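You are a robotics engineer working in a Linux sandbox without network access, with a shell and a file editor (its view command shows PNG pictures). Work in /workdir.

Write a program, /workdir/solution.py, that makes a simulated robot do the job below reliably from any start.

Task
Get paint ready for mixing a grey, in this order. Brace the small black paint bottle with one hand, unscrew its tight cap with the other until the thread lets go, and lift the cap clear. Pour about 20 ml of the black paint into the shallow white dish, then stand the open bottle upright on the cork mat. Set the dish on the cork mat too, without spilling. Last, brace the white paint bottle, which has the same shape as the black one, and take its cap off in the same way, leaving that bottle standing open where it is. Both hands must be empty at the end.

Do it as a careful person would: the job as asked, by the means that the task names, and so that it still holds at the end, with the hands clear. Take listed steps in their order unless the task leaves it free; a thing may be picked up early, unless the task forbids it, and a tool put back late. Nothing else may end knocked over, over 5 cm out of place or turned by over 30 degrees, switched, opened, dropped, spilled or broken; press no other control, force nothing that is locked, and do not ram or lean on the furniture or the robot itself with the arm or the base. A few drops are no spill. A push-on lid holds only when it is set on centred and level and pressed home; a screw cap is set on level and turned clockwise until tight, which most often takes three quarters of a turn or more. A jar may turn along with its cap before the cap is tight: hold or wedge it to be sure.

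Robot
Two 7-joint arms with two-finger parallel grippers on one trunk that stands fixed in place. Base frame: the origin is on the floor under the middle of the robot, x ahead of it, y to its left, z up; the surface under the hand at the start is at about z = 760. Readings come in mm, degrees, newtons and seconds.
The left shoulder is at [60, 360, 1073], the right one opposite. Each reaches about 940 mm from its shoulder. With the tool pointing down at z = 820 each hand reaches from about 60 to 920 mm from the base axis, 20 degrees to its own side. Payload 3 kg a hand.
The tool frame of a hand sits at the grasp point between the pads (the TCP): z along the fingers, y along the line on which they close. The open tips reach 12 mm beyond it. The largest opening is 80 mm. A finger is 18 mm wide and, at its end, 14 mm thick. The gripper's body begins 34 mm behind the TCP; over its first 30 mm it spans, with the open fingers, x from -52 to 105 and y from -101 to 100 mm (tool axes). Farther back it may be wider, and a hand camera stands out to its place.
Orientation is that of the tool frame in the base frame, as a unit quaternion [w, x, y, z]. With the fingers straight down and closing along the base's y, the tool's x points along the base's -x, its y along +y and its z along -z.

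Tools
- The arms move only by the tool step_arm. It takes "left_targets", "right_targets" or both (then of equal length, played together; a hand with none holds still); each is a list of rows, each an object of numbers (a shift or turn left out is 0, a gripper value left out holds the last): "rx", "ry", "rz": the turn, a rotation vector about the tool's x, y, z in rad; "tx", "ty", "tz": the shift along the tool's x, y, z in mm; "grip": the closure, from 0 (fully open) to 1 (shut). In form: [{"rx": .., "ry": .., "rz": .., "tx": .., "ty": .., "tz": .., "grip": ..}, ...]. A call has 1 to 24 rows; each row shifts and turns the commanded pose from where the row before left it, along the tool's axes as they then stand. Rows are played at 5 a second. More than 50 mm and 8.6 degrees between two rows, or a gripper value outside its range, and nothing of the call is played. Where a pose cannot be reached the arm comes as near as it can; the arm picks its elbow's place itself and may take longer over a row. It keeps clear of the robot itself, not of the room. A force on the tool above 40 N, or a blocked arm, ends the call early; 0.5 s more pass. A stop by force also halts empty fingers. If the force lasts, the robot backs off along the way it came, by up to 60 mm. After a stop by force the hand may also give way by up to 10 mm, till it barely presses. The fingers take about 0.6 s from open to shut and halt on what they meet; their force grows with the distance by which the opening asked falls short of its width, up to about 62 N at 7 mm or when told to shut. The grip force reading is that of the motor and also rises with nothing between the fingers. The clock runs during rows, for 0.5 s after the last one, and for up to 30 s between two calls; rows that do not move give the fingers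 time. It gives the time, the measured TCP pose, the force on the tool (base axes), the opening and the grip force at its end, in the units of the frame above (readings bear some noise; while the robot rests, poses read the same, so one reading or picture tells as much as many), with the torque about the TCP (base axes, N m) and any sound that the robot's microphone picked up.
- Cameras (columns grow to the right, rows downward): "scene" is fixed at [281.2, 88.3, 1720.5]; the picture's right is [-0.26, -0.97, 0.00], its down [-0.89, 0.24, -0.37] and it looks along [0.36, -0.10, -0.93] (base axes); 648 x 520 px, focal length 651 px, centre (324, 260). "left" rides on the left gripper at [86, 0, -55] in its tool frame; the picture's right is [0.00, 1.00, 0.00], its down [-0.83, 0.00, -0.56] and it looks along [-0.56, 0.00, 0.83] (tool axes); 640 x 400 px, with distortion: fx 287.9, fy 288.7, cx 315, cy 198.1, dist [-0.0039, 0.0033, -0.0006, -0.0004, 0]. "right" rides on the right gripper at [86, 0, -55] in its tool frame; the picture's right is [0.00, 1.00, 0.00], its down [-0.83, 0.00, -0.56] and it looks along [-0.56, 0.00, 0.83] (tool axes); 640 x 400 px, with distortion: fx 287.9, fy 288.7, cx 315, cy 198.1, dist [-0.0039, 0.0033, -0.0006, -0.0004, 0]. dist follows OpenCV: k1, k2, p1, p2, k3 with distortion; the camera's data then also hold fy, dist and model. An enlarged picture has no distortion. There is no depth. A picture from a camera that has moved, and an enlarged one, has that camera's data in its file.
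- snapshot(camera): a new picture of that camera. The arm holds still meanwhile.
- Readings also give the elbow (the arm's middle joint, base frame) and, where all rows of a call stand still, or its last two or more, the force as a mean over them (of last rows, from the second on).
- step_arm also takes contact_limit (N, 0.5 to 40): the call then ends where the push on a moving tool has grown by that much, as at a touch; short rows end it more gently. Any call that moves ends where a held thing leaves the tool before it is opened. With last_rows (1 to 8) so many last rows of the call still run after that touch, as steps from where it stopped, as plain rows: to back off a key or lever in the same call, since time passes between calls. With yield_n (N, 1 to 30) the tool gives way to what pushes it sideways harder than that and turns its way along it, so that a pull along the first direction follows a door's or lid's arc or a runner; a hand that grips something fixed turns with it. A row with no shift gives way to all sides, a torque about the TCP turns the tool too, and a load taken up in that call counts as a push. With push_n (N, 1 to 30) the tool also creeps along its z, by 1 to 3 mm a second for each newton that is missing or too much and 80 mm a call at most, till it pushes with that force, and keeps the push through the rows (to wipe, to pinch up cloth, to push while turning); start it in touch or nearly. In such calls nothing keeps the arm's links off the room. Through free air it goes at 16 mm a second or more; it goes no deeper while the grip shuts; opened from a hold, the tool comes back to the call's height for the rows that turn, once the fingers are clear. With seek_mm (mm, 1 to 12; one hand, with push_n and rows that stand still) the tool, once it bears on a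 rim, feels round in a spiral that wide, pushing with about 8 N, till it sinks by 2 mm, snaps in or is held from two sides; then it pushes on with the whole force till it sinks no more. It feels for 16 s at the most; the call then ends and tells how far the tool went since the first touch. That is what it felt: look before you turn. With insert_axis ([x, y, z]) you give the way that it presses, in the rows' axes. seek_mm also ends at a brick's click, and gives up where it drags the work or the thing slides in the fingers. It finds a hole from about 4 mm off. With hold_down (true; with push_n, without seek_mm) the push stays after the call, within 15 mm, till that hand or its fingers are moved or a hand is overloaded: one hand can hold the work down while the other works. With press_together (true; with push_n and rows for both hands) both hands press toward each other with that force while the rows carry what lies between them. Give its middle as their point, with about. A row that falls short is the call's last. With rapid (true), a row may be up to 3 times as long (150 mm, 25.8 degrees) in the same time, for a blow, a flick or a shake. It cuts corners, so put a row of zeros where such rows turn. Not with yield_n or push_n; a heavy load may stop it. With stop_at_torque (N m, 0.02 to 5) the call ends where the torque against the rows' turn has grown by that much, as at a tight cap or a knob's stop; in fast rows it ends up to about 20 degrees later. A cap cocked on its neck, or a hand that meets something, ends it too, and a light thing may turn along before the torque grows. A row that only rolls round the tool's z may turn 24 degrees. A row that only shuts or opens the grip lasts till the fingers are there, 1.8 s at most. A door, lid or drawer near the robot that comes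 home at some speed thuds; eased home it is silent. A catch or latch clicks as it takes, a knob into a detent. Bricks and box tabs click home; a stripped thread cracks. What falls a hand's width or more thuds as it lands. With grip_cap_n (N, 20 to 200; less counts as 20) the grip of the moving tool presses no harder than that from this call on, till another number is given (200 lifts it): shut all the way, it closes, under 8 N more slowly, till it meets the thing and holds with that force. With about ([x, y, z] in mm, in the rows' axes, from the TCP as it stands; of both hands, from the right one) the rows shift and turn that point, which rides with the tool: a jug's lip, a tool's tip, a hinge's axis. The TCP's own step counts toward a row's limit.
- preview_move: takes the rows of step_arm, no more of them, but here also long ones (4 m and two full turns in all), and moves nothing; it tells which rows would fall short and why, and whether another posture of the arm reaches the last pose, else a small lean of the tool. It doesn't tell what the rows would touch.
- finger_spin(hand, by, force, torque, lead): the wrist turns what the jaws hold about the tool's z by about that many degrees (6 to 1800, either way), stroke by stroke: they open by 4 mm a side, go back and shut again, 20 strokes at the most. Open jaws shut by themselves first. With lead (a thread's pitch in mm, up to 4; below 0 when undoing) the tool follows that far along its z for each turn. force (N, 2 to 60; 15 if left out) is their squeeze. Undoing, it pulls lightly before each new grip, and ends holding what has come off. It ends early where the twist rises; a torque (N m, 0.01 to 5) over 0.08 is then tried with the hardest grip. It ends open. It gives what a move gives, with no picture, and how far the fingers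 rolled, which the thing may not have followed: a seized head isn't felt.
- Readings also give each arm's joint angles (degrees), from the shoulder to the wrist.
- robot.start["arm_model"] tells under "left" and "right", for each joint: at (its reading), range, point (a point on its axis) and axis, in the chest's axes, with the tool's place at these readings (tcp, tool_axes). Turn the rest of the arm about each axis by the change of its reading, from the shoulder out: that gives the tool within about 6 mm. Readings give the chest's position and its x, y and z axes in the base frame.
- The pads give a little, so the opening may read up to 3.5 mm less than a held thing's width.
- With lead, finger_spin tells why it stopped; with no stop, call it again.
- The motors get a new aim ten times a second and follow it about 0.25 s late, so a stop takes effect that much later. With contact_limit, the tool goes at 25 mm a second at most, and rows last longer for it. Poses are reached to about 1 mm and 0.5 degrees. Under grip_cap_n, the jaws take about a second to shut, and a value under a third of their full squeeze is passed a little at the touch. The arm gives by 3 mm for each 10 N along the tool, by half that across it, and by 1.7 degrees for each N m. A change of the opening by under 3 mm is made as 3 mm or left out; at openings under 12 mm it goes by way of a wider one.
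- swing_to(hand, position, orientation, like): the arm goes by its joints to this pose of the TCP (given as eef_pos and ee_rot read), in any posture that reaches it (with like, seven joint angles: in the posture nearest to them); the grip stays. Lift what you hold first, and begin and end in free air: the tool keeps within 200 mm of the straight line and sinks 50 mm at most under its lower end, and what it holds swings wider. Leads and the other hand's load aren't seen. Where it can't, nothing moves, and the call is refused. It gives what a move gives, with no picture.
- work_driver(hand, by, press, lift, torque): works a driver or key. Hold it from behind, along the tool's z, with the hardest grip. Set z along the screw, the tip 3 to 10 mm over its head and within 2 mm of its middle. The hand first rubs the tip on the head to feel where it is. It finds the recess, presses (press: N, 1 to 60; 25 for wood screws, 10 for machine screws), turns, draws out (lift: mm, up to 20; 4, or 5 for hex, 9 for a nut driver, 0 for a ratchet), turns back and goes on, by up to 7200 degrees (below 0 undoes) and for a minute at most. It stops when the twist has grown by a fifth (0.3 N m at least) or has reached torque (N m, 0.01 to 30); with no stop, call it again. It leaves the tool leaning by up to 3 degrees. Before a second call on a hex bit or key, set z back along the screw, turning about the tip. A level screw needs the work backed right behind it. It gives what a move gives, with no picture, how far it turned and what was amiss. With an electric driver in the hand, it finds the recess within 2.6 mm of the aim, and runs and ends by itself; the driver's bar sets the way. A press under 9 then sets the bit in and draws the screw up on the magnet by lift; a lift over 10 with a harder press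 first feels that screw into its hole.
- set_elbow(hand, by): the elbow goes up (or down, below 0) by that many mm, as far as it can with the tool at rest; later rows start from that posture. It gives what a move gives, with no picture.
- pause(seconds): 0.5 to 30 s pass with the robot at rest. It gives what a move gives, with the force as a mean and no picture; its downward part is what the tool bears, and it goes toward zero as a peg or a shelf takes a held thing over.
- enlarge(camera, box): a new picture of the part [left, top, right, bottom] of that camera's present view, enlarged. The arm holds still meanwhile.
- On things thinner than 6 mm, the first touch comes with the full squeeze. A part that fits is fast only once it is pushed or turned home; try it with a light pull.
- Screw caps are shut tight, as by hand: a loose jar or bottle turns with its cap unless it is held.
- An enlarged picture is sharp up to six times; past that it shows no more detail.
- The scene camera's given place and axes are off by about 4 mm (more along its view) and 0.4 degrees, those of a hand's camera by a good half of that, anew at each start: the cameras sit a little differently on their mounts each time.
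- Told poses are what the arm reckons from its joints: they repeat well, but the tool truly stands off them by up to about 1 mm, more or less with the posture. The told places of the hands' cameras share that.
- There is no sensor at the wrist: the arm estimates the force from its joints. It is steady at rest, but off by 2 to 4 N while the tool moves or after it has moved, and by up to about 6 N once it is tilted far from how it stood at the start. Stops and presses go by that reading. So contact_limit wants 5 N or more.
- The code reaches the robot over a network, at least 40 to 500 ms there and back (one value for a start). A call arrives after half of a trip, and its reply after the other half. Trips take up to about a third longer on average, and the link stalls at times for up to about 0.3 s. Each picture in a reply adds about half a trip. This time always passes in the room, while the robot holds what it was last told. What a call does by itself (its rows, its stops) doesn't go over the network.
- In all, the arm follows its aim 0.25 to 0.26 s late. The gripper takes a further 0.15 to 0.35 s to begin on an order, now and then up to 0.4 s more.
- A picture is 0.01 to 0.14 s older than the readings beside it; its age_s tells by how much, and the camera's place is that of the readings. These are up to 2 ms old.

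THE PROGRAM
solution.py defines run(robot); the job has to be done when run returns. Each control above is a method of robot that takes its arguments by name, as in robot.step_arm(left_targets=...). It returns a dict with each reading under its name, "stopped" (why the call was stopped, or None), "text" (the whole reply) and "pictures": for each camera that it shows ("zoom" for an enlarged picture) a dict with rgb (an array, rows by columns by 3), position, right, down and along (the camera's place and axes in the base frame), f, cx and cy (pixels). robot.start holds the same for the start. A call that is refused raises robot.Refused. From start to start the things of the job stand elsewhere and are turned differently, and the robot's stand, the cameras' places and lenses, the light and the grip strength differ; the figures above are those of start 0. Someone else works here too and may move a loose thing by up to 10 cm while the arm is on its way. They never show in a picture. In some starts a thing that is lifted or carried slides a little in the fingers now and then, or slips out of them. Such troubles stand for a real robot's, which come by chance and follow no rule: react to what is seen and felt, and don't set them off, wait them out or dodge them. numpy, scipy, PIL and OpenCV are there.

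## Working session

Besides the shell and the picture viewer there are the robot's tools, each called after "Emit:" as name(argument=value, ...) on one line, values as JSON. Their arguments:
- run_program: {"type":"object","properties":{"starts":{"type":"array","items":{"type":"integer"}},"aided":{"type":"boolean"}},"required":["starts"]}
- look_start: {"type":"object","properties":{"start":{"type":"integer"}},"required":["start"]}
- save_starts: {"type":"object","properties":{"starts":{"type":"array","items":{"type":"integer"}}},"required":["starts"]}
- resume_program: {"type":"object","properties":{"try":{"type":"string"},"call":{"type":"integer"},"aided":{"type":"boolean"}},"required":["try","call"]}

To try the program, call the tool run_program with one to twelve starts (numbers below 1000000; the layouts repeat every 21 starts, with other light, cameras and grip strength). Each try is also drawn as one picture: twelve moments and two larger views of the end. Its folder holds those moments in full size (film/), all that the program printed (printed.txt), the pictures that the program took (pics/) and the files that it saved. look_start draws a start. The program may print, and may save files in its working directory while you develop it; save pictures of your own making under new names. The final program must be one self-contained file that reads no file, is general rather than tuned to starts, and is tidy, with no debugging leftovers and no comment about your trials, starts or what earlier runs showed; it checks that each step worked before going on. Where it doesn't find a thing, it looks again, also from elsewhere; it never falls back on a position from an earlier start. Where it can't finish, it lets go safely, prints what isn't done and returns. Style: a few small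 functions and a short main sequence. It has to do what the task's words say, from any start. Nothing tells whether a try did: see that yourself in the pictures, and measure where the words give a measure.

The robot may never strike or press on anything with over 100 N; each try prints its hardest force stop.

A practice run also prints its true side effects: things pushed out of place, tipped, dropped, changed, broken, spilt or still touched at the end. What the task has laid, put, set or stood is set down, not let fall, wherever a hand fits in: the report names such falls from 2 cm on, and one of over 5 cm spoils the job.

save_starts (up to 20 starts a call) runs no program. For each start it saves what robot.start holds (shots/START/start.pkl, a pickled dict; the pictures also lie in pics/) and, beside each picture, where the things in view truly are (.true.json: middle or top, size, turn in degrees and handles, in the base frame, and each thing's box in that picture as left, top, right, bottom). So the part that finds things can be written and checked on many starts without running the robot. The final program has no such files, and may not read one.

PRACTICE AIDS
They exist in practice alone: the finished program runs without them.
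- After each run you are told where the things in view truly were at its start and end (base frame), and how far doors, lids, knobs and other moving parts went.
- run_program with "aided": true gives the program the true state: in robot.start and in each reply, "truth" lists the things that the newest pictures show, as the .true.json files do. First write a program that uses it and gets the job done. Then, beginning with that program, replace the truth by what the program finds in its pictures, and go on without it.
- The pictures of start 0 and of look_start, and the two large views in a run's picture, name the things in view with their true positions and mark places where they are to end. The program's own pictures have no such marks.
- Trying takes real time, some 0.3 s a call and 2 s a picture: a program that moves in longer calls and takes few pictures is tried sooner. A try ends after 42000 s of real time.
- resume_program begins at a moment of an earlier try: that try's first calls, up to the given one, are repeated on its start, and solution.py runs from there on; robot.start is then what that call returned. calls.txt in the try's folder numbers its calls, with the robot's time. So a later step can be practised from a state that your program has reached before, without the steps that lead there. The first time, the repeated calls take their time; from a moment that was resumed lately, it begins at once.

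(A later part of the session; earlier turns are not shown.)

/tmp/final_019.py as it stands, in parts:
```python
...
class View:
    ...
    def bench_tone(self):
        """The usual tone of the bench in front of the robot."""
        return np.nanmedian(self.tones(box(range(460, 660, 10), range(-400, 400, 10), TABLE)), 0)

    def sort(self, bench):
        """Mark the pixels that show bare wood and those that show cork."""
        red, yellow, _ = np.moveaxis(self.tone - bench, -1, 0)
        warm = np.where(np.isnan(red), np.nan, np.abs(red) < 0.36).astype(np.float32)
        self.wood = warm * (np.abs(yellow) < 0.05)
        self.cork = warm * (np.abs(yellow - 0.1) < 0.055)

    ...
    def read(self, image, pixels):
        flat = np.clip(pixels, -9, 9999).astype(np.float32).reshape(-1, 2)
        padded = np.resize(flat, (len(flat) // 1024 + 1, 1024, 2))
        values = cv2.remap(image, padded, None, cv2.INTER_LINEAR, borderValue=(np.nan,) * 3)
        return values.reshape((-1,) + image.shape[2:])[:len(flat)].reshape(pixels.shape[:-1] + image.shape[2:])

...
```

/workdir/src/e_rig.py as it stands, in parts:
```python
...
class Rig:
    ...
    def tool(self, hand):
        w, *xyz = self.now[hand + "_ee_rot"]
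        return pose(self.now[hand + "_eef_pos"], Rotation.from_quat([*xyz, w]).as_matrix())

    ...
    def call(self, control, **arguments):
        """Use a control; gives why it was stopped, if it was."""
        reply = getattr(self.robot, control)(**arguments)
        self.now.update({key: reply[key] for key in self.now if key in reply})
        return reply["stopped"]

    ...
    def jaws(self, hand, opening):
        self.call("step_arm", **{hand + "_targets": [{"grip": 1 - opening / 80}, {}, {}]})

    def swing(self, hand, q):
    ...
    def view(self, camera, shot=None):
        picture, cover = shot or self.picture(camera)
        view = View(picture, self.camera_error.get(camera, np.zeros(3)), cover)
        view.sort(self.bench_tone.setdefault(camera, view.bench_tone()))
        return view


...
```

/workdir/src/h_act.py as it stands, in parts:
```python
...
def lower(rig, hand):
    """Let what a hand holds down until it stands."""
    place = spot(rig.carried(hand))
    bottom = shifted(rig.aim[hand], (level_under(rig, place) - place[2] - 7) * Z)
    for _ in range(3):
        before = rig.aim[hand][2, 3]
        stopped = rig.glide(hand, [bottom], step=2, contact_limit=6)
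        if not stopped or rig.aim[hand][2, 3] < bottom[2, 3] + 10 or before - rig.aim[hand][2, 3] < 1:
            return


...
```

Emit:
resume_program(try="019_start100", call=59)

```text
start 100: the program ran to its end; ended at 105 s after 0 calls; force stops 0; side effects: paint black is still touched; paint black/cap is still touched; picture: runs/022_start100/film.png
truly, at the start (base frame, mm): black paint bottle middle [457.0, 144.0, 808.0], turned -137.0 degrees; paint dish middle [547.0, 2.0, 773.0], turned 156.0 degrees; cork piercing mat top [695.0, -135.0, 768.0], turned 90.0 degrees; white paint bottle middle [590.0, -327.0, 808.0], turned 99.0 degrees; lid middle [590.0, -327.0, 852.0], turned 99.0 degrees; punch lever middle [693.0, 30.0, 826.0], turned to -0.0 degrees (shut 0.0, open 24.0); lid middle [457.0, 144.0, 852.0], turned -137.0 degrees; awl middle [718.0, 158.0, 767.0], turned -93.0 degrees; black lacing cord middle [660.0, 195.0, 761.0]; lever punch middle [702.0, 30.0, 782.0], turned 90.0 degrees; mask cut-out middle [695.0, 295.0, 761.0], turned -180.0 degrees; cork piercing mat middle [695.0, -135.0, 764.0], turned 90.0 degrees; rinse jar middle [820.0, 334.0, 813.0], turned 90.0 degrees; long eyelash yarn middle [843.0, 179.0, 761.0]; plastic card middle [836.0, 251.0, 767.0], turned 90.0 degrees; paint palette middle [850.0, 226.0, 765.0], turned 90.0 degrees
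truly, at the end (base frame, mm): black paint bottle middle [457.0, 144.0, 808.0], turned -137.0 degrees; paint dish middle [547.0, 2.0, 773.0], turned 156.0 degrees; cork piercing mat top [695.0, -135.0, 768.0], turned 90.0 degrees; white paint bottle middle [590.0, -327.0, 808.0], turned 99.0 degrees; lid middle [456.0, 145.0, 869.0], turned -135.0 degrees; black lacing cord middle [660.0, 195.0, 761.0]; punch lever middle [693.0, 30.0, 826.0], turned to -0.0 degrees (shut 0.0, open 24.0); awl middle [718.0, 158.0, 767.0], turned -93.0 degrees; lever punch middle [702.0, 30.0, 782.0], turned 90.0 degrees; mask cut-out middle [695.0, 295.0, 761.0], turned -180.0 degrees; cork piercing mat middle [695.0, -135.0, 764.0], turned 90.0 degrees; long eyelash yarn middle [843.0, 179.0, 761.0]; plastic card middle [836.0, 251.0, 767.0], turned 90.0 degrees; paint palette middle [850.0, 226.0, 765.0], turned 90.0 degrees; rinse jar middle [820.0, 334.0, 813.0], turned 90.0 degrees; cord offcut middle [865.0, 156.0, 761.0]
truly, parts that move: punch lever turns from 0 (shut) to 24 (open) degrees: -0 at the start, -0 to -0 on the way, -0 at the end; binder clip handle turns from 0 (shut) to 32 (open) degrees: -0 at the start, -0 to -0 on the way, -0 at the end
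time_s: 104.6
left_eef_pos: [457.2, 144.3, 813.0]
left_ee_rot: [-0.569, -0.376, 0.653, -0.33]
left_wrist_force: [2.4, 1.0, 4.7]
left_wrist_torque: [0.33, -0.22, -0.03]
left_finger_gap: 33.1
left_grasp_force: 64.2
left_joint angles: [11.6, 40.9, -7.5, 119.9, 66.4, 94.6, 15.6]
left_elbow: [325.1, 316.9, 1257.8]
right_eef_pos: [455.7, 143.6, 875.3]
right_ee_rot: [-0.147, 0.791, 0.555, 0.211]
right_wrist_force: [0.5, 0.0, -1.9]
right_wrist_torque: [0.16, -0.06, -0.07]
right_finger_gap: 22.5
right_grasp_force: 64.0
right_joint angles: [-8.1, 48.5, 55.6, 117.7, -78.4, 18.9, -149.0]
right_elbow: [334.1, -330.0, 1247.0]
right joints allow a turn about the tool's z of: [360.0, -60.0]
chest position:
```

Emit:
resume_program(try="019_start100", call=72)

```text
start 100: the program ran to its end; ended at 141 s after 0 calls; force stops 1, the hardest at 40 N; side effects: none; picture: runs/023_start100/film.png
truly, at the start (base frame, mm): black paint bottle middle [457.0, 144.0, 808.0], turned -137.0 degrees; paint dish middle [547.0, 2.0, 773.0], turned 156.0 degrees; cork piercing mat top [695.0, -135.0, 768.0], turned 90.0 degrees; white paint bottle middle [590.0, -327.0, 808.0], turned 99.0 degrees; lid middle [590.0, -327.0, 852.0], turned 99.0 degrees; punch lever middle [693.0, 30.0, 826.0], turned to -0.0 degrees (shut 0.0, open 24.0); lid middle [457.0, 144.0, 852.0], turned -137.0 degrees; awl middle [718.0, 158.0, 767.0], turned -93.0 degrees; black lacing cord middle [660.0, 195.0, 761.0]; lever punch middle [702.0, 30.0, 782.0], turned 90.0 degrees; mask cut-out middle [695.0, 295.0, 761.0], turned -180.0 degrees; cork piercing mat middle [695.0, -135.0, 764.0], turned 90.0 degrees; rinse jar middle [820.0, 334.0, 813.0], turned 90.0 degrees; long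 eyelash yarn middle [843.0, 179.0, 761.0]; plastic card middle [836.0, 251.0, 767.0], turned 90.0 degrees; paint palette middle [850.0, 226.0, 765.0], turned 90.0 degrees
truly, at the end (base frame, mm): black paint bottle middle [409.0, -22.0, 808.0], turned -139.0 degrees; paint dish middle [547.0, 2.0, 773.0], turned 156.0 degrees; cork piercing mat top [695.0, -135.0, 768.0], turned 90.0 degrees; white paint bottle middle [590.0, -327.0, 808.0], turned 99.0 degrees; lid middle [398.0, 89.0, 768.0], turned -160.0 degrees; punch lever middle [693.0, 30.0, 826.0], turned to -0.0 degrees (shut 0.0, open 24.0); lid middle [590.0, -327.0, 852.0], turned 99.0 degrees; lever punch middle [702.0, 30.0, 782.0], turned 90.0 degrees; cork piercing mat middle [695.0, -135.0, 764.0], turned 90.0 degrees; black lacing cord middle [660.0, 195.0, 761.0]; awl middle [718.0, 158.0, 767.0], turned -93.0 degrees; masking tape middle [590.0, -660.0, 773.0], turned 90.0 degrees; mask cut-out middle [695.0, 295.0, 761.0], turned -180.0 degrees; sponge middle [700.0, -600.0, 776.0]; blank tag middle [735.0, -450.0, 761.0], turned 90.0 degrees
truly, parts that move: punch lever turns from 0 (shut) to 24 (open) degrees: -0 at the start, -0 to -0 on the way, -0 at the end
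time_s: 140.7
left_eef_pos: [408.8, -21.8, 813.1]
left_ee_rot: [-0.575, -0.366, 0.658, -0.321]
left_wrist_force: [1.8, -0.8, 4.7]
left_mean force: [1.69, -0.78, 4.64]
left_wrist_torque: [0.42, -0.21, -0.01]
left_finger_gap: 79.9
left_grasp_force: 0.1
left_joint angles: [23.0, 40.7, 2.4, 120.3, 80.4, 83.5, 19.1]
left_elbow: [306.1, 252.1, 1259.0]
right_eef_pos: [470.5, -433.0, 1116.3]
right_ee_rot: [-0.115, -0.03, 0.959, 0.256]
right_wrist_force: [-0.4, 0.7, -1.6]
right_mean force: [-0.4, 0.74, -1.53]
right_wrist_torque: [0.1, -0.05, -0.18]
right_finger_gap: 38.5
right_grasp_force: 0.1
right_joint angles: [-3.1, -10.8, -16.6, 123.1, 19.4, 91.2, -26.0]
right_elbow: [77.0, -384.0, 1397.9]
left
```

```bash
cd /workdir; sed -n 58,100p runs/019_start100/calls.txt | tr '\n' ';'; echo; awk -F'[][]' '{split($2,a," "); if (a[1]>=64 && a[1]<=100) print}' runs/020_start100/log.txt | cut -c1-230
```

```text
58 101.9 s step_arm;59 104.6 s step_arm;60 106.6 s step_arm;61 109.6 s step_arm;62 112.2 s step_arm;63 113.9 s step_arm;64 116.2 s step_arm;65 118.5 s swing_to;66 120.7 s swing_to;67 120.9 s snapshot;68 121.1 s snapshot;69 121.4 s snapshot;70 135.8 s step_arm;71 138.8 s step_arm;72 140.7 s step_arm;73 143.2 s step_arm;74 145.4 s swing_to;75 150.2 s step_arm;76 152.0 s swing_to;77 154.0 s swing_to;78 154.2 s snapshot;79 154.4 s snapshot;80 154.7 s snapshot;81 157.1 s step_arm;82 157.3 s snapshot;83 157.5 s snapshot;84 157.8 s snapshot;85 159.6 s step_arm;86 159.8 s snapshot;87 160.0 s snapshot;88 160.3 s snapshot;89 162.3 s step_arm;90 165.6 s step_arm;91 165.7 s snapshot;92 166.0 s snapshot;93 166.2 s snapshot;94 166.5 s snapshot;95 169.0 s step_arm;96 169.2 s snapshot;97 169.4 s snapshot;98 169.7 s snapshot;99 170.7 s step_arm;100 171.9 s pause;
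[64 115s]    step_arm r 8   [380.8, 72.5, 904.2] F [0.3, 0.3, -2.0] gap 38.5 q [-7.0, 20.0, 53.0, 137.0, -89.0, 13.0, -101.0]  
[65 117s]    swing_to r 0   [578.4, -302.5, 969.3] F [-0.5, 2.1, -1.3] gap 38.5 q [-8.0, 5.0, 20.0, 130.0, -35.0, 52.0, -63.0]  
[66 120s]    swing_to r 0   [470.8, -433.8, 1115.7] F [0.7, 0.8, -0.5] gap 38.5 q [-3.0, -11.0, -17.0, 123.0, 19.0, 91.0, -26.0]  
[69 120s] look {'bl': [457.0, 144.2, 760.0], 'wh': [589.5, -327.0, 760.0], 'di': [546.4, 1.5, 760.0], 'co': [694.9, -135.2, 760.0]} cpu 0.1
[69 120s] plan black bottle to_pour (0, None) cpu 0.8
[69 120s] plan black bottle to_pour (0, None) cpu 0.9
[69 120s] plan black bottle to_pour (0, None) cpu 0.7
[69 120s] plan black bottle to_pour (0, None) cpu 0.7
[69 120s] plan black bottle to_pour (0, None) cpu 0.7
[69 120s] plan black bottle to_pour (0, None) cpu 0.9
[69 120s] plan black bottle to_middle (124, 'left pitch 8 cost 1509 [[457.0, 144.0, 760.0, -120.0], [457.0, 144.0, 778.0, -120.0], [461.0, 64.0, 778.0, -121.0], [408.0, -22.0, 778.0, -122.0], [408.0, -22.0, 760.0, -122.0]]') cpu 0
[69 120s] plan black bottle to_pour (116, 'left pitch 18 cost 1404 [[408.0, -22.0, 760.0, 60.0], [408.0, -22.0, 778.0, 60.0], [419.0, -30.0, 778.0, 60.0], [500.0, -73.0, 778.0, 58.0], [500.0, -73.0, 778.0, 58.0]]') cpu 3.4
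[69 120s] take black bottle   cpu 0.0
[70 134s]    step_arm l 19   [407.8, -21.0, 831.3] F [1.5, 1.8, 3.5] gap 33.1 q [23.0, 38.0, 3.0, 122.0, 80.0, 84.0, 20.0]  
[71 137s]    step_arm l 13 {'contact_limit': 6}  [407.6, -21.4, 812.6] F [1.7, 2.8, 3.7] gap 33.1 q [23.0, 40.0, 3.0, 120.0, 80.0, 83.0, 19.0] stopped in row 12 (left hand): the force on the tool changed by as much as was asked; t
[71 137s] lower   cpu 0.0
[72 139s]    step_arm l 3  0.0 [407.6, -21.4, 812.7] F [1.5, 2.7, 3.7] gap 79.9 q [23.0, 40.0, 3.0, 120.0, 80.0, 83.0, 19.0]  
[72 139s] let_go   cpu 0.0
[73 141s]    step_arm l 9   [439.5, 29.6, 932.5] F [1.4, 1.3, 4.2] gap 79.9 q [18.0, 24.0, 0.0, 126.0, 74.0, 90.0, 29.0]  
[74 144s]    swing_to l 0   [470.9, 433.5, 1116.1] F [2.4, 0.2, 0.9] gap 79.9 q [-2.0, -11.0, -18.0, 123.0, 19.0, 91.0, -26.0]  
[74 144s] plan black bottle to_pour (131, 'left pitch 18 cost 1401 [[407.0, -22.0, 760.0, 60.0], [407.0, -22.0, 778.0, 60.0], [449.0, -44.0, 778.0, 58.0], [491.0, -66.0, 778.0, 51.0], [491.0, -66.0, 778.0, 51.0]]') cpu 3.4
[75 150s]    step_arm l 3  0.0 [470.9, 433.5, 1116.1] F [2.6, 0.1, 0.9] gap 79.9 q [-2.0, -11.0, -18.0, 123.0, 19.0, 91.0, -26.0]  
[76 152s]    swing_to l 0   [481.7, 213.9, 1009.4] F [-0.4, 1.6, -2.3] gap 79.9 q [23.0, 16.0, 6.0, 109.0, -21.0, 104.0, -26.0]  
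[77 153s]    swing_to l 0   [377.2, -73.3, 935.1] F [3.3, 2.4, -1.7] gap 79.9 q [46.0, 42.0, 32.0, 95.0, -60.0, 116.0, -27.0]  
[80 153s] look  black bottle {'bl': [407.5, -20.8, 760.0], 'wh': [589.5, -327.0, 760.0], 'di': [546.4, 1.5, 760.0], 'co': [694.9, -135.2, 760.0]} cpu 0.1
[81 156s]    step_arm l 8   [377.5, -72.6, 814.9] F [2.1, 2.7, -1.7] gap 79.9 q [49.0, 56.0, 27.0, 90.0, -62.0, 110.0, -20.0]  
[84 156s] look  black bottle {'bl': [408.1, -19.9, 760.0], 'wh': [589.5, -327.0, 760.0], 'di': [546.4, 1.5, 760.0], 'co': [694.9, -135.2, 760.0]} cpu 0.1
[85 159s]    step_arm l 5   [408.2, -20.1, 815.2] F [0.6, 1.7, -3.1] gap 79.9 q [42.0, 50.0, 27.0, 100.0, -65.0, 106.0, -19.0]  
[88 159s] look {'bl': [408.1, -19.9, 760.0], 'wh': [589.5, -327.0, 760.0], 'di': [546.4, 1.5, 760.0], 'co': [694.9, -135.2, 760.0]} cpu 0.1
[89 162s]    step_arm l 3  1.0 [408.5, -19.7, 815.1] F [0.7, 2.2, -3.5] gap 33.8 q [42.0, 50.0, 27.0, 100.0, -65.0, 106.0, -19.0]  
[89 162s] take black bottle   cpu 0.3
[90 164s]    step_arm l 11   [490.9, -66.5, 833.2] F [2.2, 1.1, -0.5] gap 33.8 q [44.0, 53.0, 24.0, 90.0, -75.0, 101.0, -31.0]  
[93 164s] look {'bl': [408.1, -19.9, 760.0], 'wh': [589.5, -327.0, 760.0], 'di': [546.4, 1.5, 760.0], 'co': [694.9, -135.2, 760.0]} cpu 0.1
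[94 164s] check_grip   cpu 0.1
[95 168s]    step_arm l 10   [517.7, -38.7, 829.0] F [-0.9, 2.3, -1.5] gap 33.8 q [17.0, 42.0, 36.0, 104.0, -61.0, 68.0, -38.0]  
[98 168s] look  dish {'bl': [408.1, -19.9, 760.0], 'wh': [589.5, -327.0, 760.0], 'di': [547.3, 2.1, 760.0], 'co': [694.9, -135.2, 760.0]} cpu 0.1
[99 170s]    step_arm l 2   [519.3, -38.7, 826.1] F [0.8, 3.0, -1.7] gap 33.8 q [14.0, 42.0, 37.0, 106.0, -59.0, 64.0, -40.0]  
```

```bash
cd /workdir; cat > solution.py <<'E'
def run(robot):
    print([l for l in robot.start["text"].split("\n") if "force" in l or "stop" in l or "eef" in l or "ound" in l])
    print(robot.start.get("stopped"))
E
```

```text
(no output)
```

Emit:
resume_program(try="019_start100", call=62)

```text
start 100: the program ran to its end; ended at 112 s after 0 calls; force stops 1, the hardest at 40 N; side effects: paint black is still touched; paint black/cap is still touched; picture: runs/024_start100/film.png
truly, at the start (base frame, mm): black paint bottle middle [457.0, 144.0, 808.0], turned -137.0 degrees; paint dish middle [547.0, 2.0, 773.0], turned 156.0 degrees; cork piercing mat top [695.0, -135.0, 768.0], turned 90.0 degrees; white paint bottle middle [590.0, -327.0, 808.0], turned 99.0 degrees; lid middle [590.0, -327.0, 852.0], turned 99.0 degrees; punch lever middle [693.0, 30.0, 826.0], turned to -0.0 degrees (shut 0.0, open 24.0); lid middle [457.0, 144.0, 852.0], turned -137.0 degrees; awl middle [718.0, 158.0, 767.0], turned -93.0 degrees; black lacing cord middle [660.0, 195.0, 761.0]; lever punch middle [702.0, 30.0, 782.0], turned 90.0 degrees; mask cut-out middle [695.0, 295.0, 761.0], turned -180.0 degrees; cork piercing mat middle [695.0, -135.0, 764.0], turned 90.0 degrees; rinse jar middle [820.0,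 334.0, 813.0], turned 90.0 degrees; long eyelash yarn middle [843.0, 179.0, 761.0]; plastic card middle [836.0, 251.0, 767.0], turned 90.0 degrees; paint palette middle [850.0, 226.0, 765.0], turned 90.0 degrees
truly, at the end (base frame, mm): black paint bottle middle [457.0, 144.0, 808.0], turned -137.0 degrees; paint dish middle [547.0, 2.0, 773.0], turned 156.0 degrees; cork piercing mat top [695.0, -135.0, 768.0], turned 90.0 degrees; white paint bottle middle [590.0, -327.0, 808.0], turned 99.0 degrees; lid middle [397.0, 91.0, 770.0], turned -159.0 degrees; black lacing cord middle [660.0, 195.0, 761.0]; punch lever middle [693.0, 30.0, 826.0], turned to -0.0 degrees (shut 0.0, open 24.0); awl middle [718.0, 158.0, 767.0], turned -93.0 degrees; lever punch middle [702.0, 30.0, 782.0], turned 90.0 degrees; mask cut-out middle [695.0, 295.0, 761.0], turned -180.0 degrees; cork piercing mat middle [695.0, -135.0, 764.0], turned 90.0 degrees; long eyelash yarn middle [843.0, 179.0, 761.0]; plastic card middle [836.0, 251.0, 767.0], turned 90.0 degrees; paint palette middle [850.0, 226.0, 765.0], turned 90.0 degrees; rinse jar middle [820.0, 334.0, 813.0], turned 90.0 degrees
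truly, parts that move: punch lever turns from 0 (shut) to 24 (open) degrees: -0 at the start, -0 to -0 on the way, -0 at the end
['left_eef_pos: [457.2, 144.4, 813.0]', 'left_wrist_force: [2.0, 1.0, 3.5]', 'left_grasp_force: 64.2', 'right_eef_pos: [396.2, 89.4, 775.3]', 'right_wrist_force: [0.4, 0.7, 0.0]', 'right_grasp_force: 64.0', 'stops so far: 1, the hardest at 40 N', 'stopped in row 10 (right hand): the force on the tool passed its limit at 40 N (the readings are from after the stop); the commanded pose is now the measured one']
stopped in row 10 (right hand): the force on the tool passed its limit at 40 N (the readings are from after the stop); the commanded pose is now the measured one
```

```bash
cd /workdir; python - <<'E'
import re
def sub(path, old, new):
    s=open(path).read(); assert s.count(old)==1,(path,old); open(path,'w').write(s.replace(old,new))
sub('src/e_rig.py','''        view.sort(self.bench_tone.setdefault(camera, view.bench_tone()))
''','''        if camera not in self.bench_tone:
            self.bench_tone[camera] = view.bench_tone()
        view.sort(self.bench_tone[camera])
''')
sub('src/e_rig.py','''        self.call("step_arm", **{hand + "_targets": [{"grip": 1 - opening / 80}, {}, {}]})
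''','''        if self.call("step_arm", **{hand + "_targets": [{"grip": 1 - opening / 80}, {}, {}]}):
            self.aim[hand] = self.tool(hand)
''')
sub('src/h_act.py','step=2, contact_limit=6','step=1.3, contact_limit=6')
s=open('src/b_arm.py').read()
if not s.startswith('\n'): open('src/b_arm.py','w').write('\n\n'+s)
E
bash mk.sh final; diff /tmp/final_019.py solution.py; python -m pyflakes solution.py 2>&1 | head; grep -h "step_arm [lr] 3  [01]" runs/017_*/log.txt | grep -c stopped; grep -n -B3 "^# ------" solution.py | head -60
```

```text
1311 solution.py
100a101,102
> 
> 
569c571,572
<         self.call("step_arm", **{hand + "_targets": [{"grip": 1 - opening / 80}, {}, {}]})
---
>         if self.call("step_arm", **{hand + "_targets": [{"grip": 1 - opening / 80}, {}, {}]}):
>             self.aim[hand] = self.tool(hand)
587c590,592
<         view.sort(self.bench_tone.setdefault(camera, view.bench_tone()))
---
>         if camera not in self.bench_tone:
>             self.bench_tone[camera] = view.bench_tone()
>         view.sort(self.bench_tone[camera])
1049c1054
<         stopped = rig.glide(hand, [bottom], step=2, contact_limit=6)
---
>         stopped = rig.glide(hand, [bottom], step=1.3, contact_limit=6)
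python3.13: No module named pyflakes
0
31-    """Like Stuck, and the things have to be searched for again."""
32-
33-
34:# ---------------------------------------------------------------- geometry
--
100-            for part in np.arange(1, count + 1) / count]
101-
102-
103:# ---------------------------------------------------------------- the arms' kinematics and shape
--
198-    return np.where(((norm(error) < 0.004) & (np.abs(q - start).max(1) < 15))[:, None], q, np.nan)
199-
200-
201:# ---------------------------------------------------------------- pictures
--
347-    return -shift @ axes(LENS)
348-
349-
350:# ---------------------------------------------------------------- the things of the job
--
499-        return ndimage.map_coordinates(table, index[..., None], order=1, mode="nearest")[..., 0]
500-
501-
502:# ---------------------------------------------------------------- the robot and what it knows
--
600-    return np.r_[fingers(gap), np.c_[apply(np.linalg.inv(grip), thing.bulk[:, :3]), thing.bulk[:, 3]]]
601-
602-
603:# ---------------------------------------------------------------- planning
--
889-    return None
890-
891-
892:# ---------------------------------------------------------------- looking
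--
1005-        target.frame = target.settle([views[hand]], target.frame, (10, 3, 1))
1006-
1007-
1008:# ---------------------------------------------------------------- handling
--
1212-        set_down(rig, bottle, to_home)
1213-
1214-
1215:# ---------------------------------------------------------------- pouring
--
1255-    print(f"Poured about {amount:.0f} ml." if amount > WANTED - 4 else f"The bottle gave only {amount:.0f} ml.")
1256-
1257-
1258:# ---------------------------------------------------------------- the job
```

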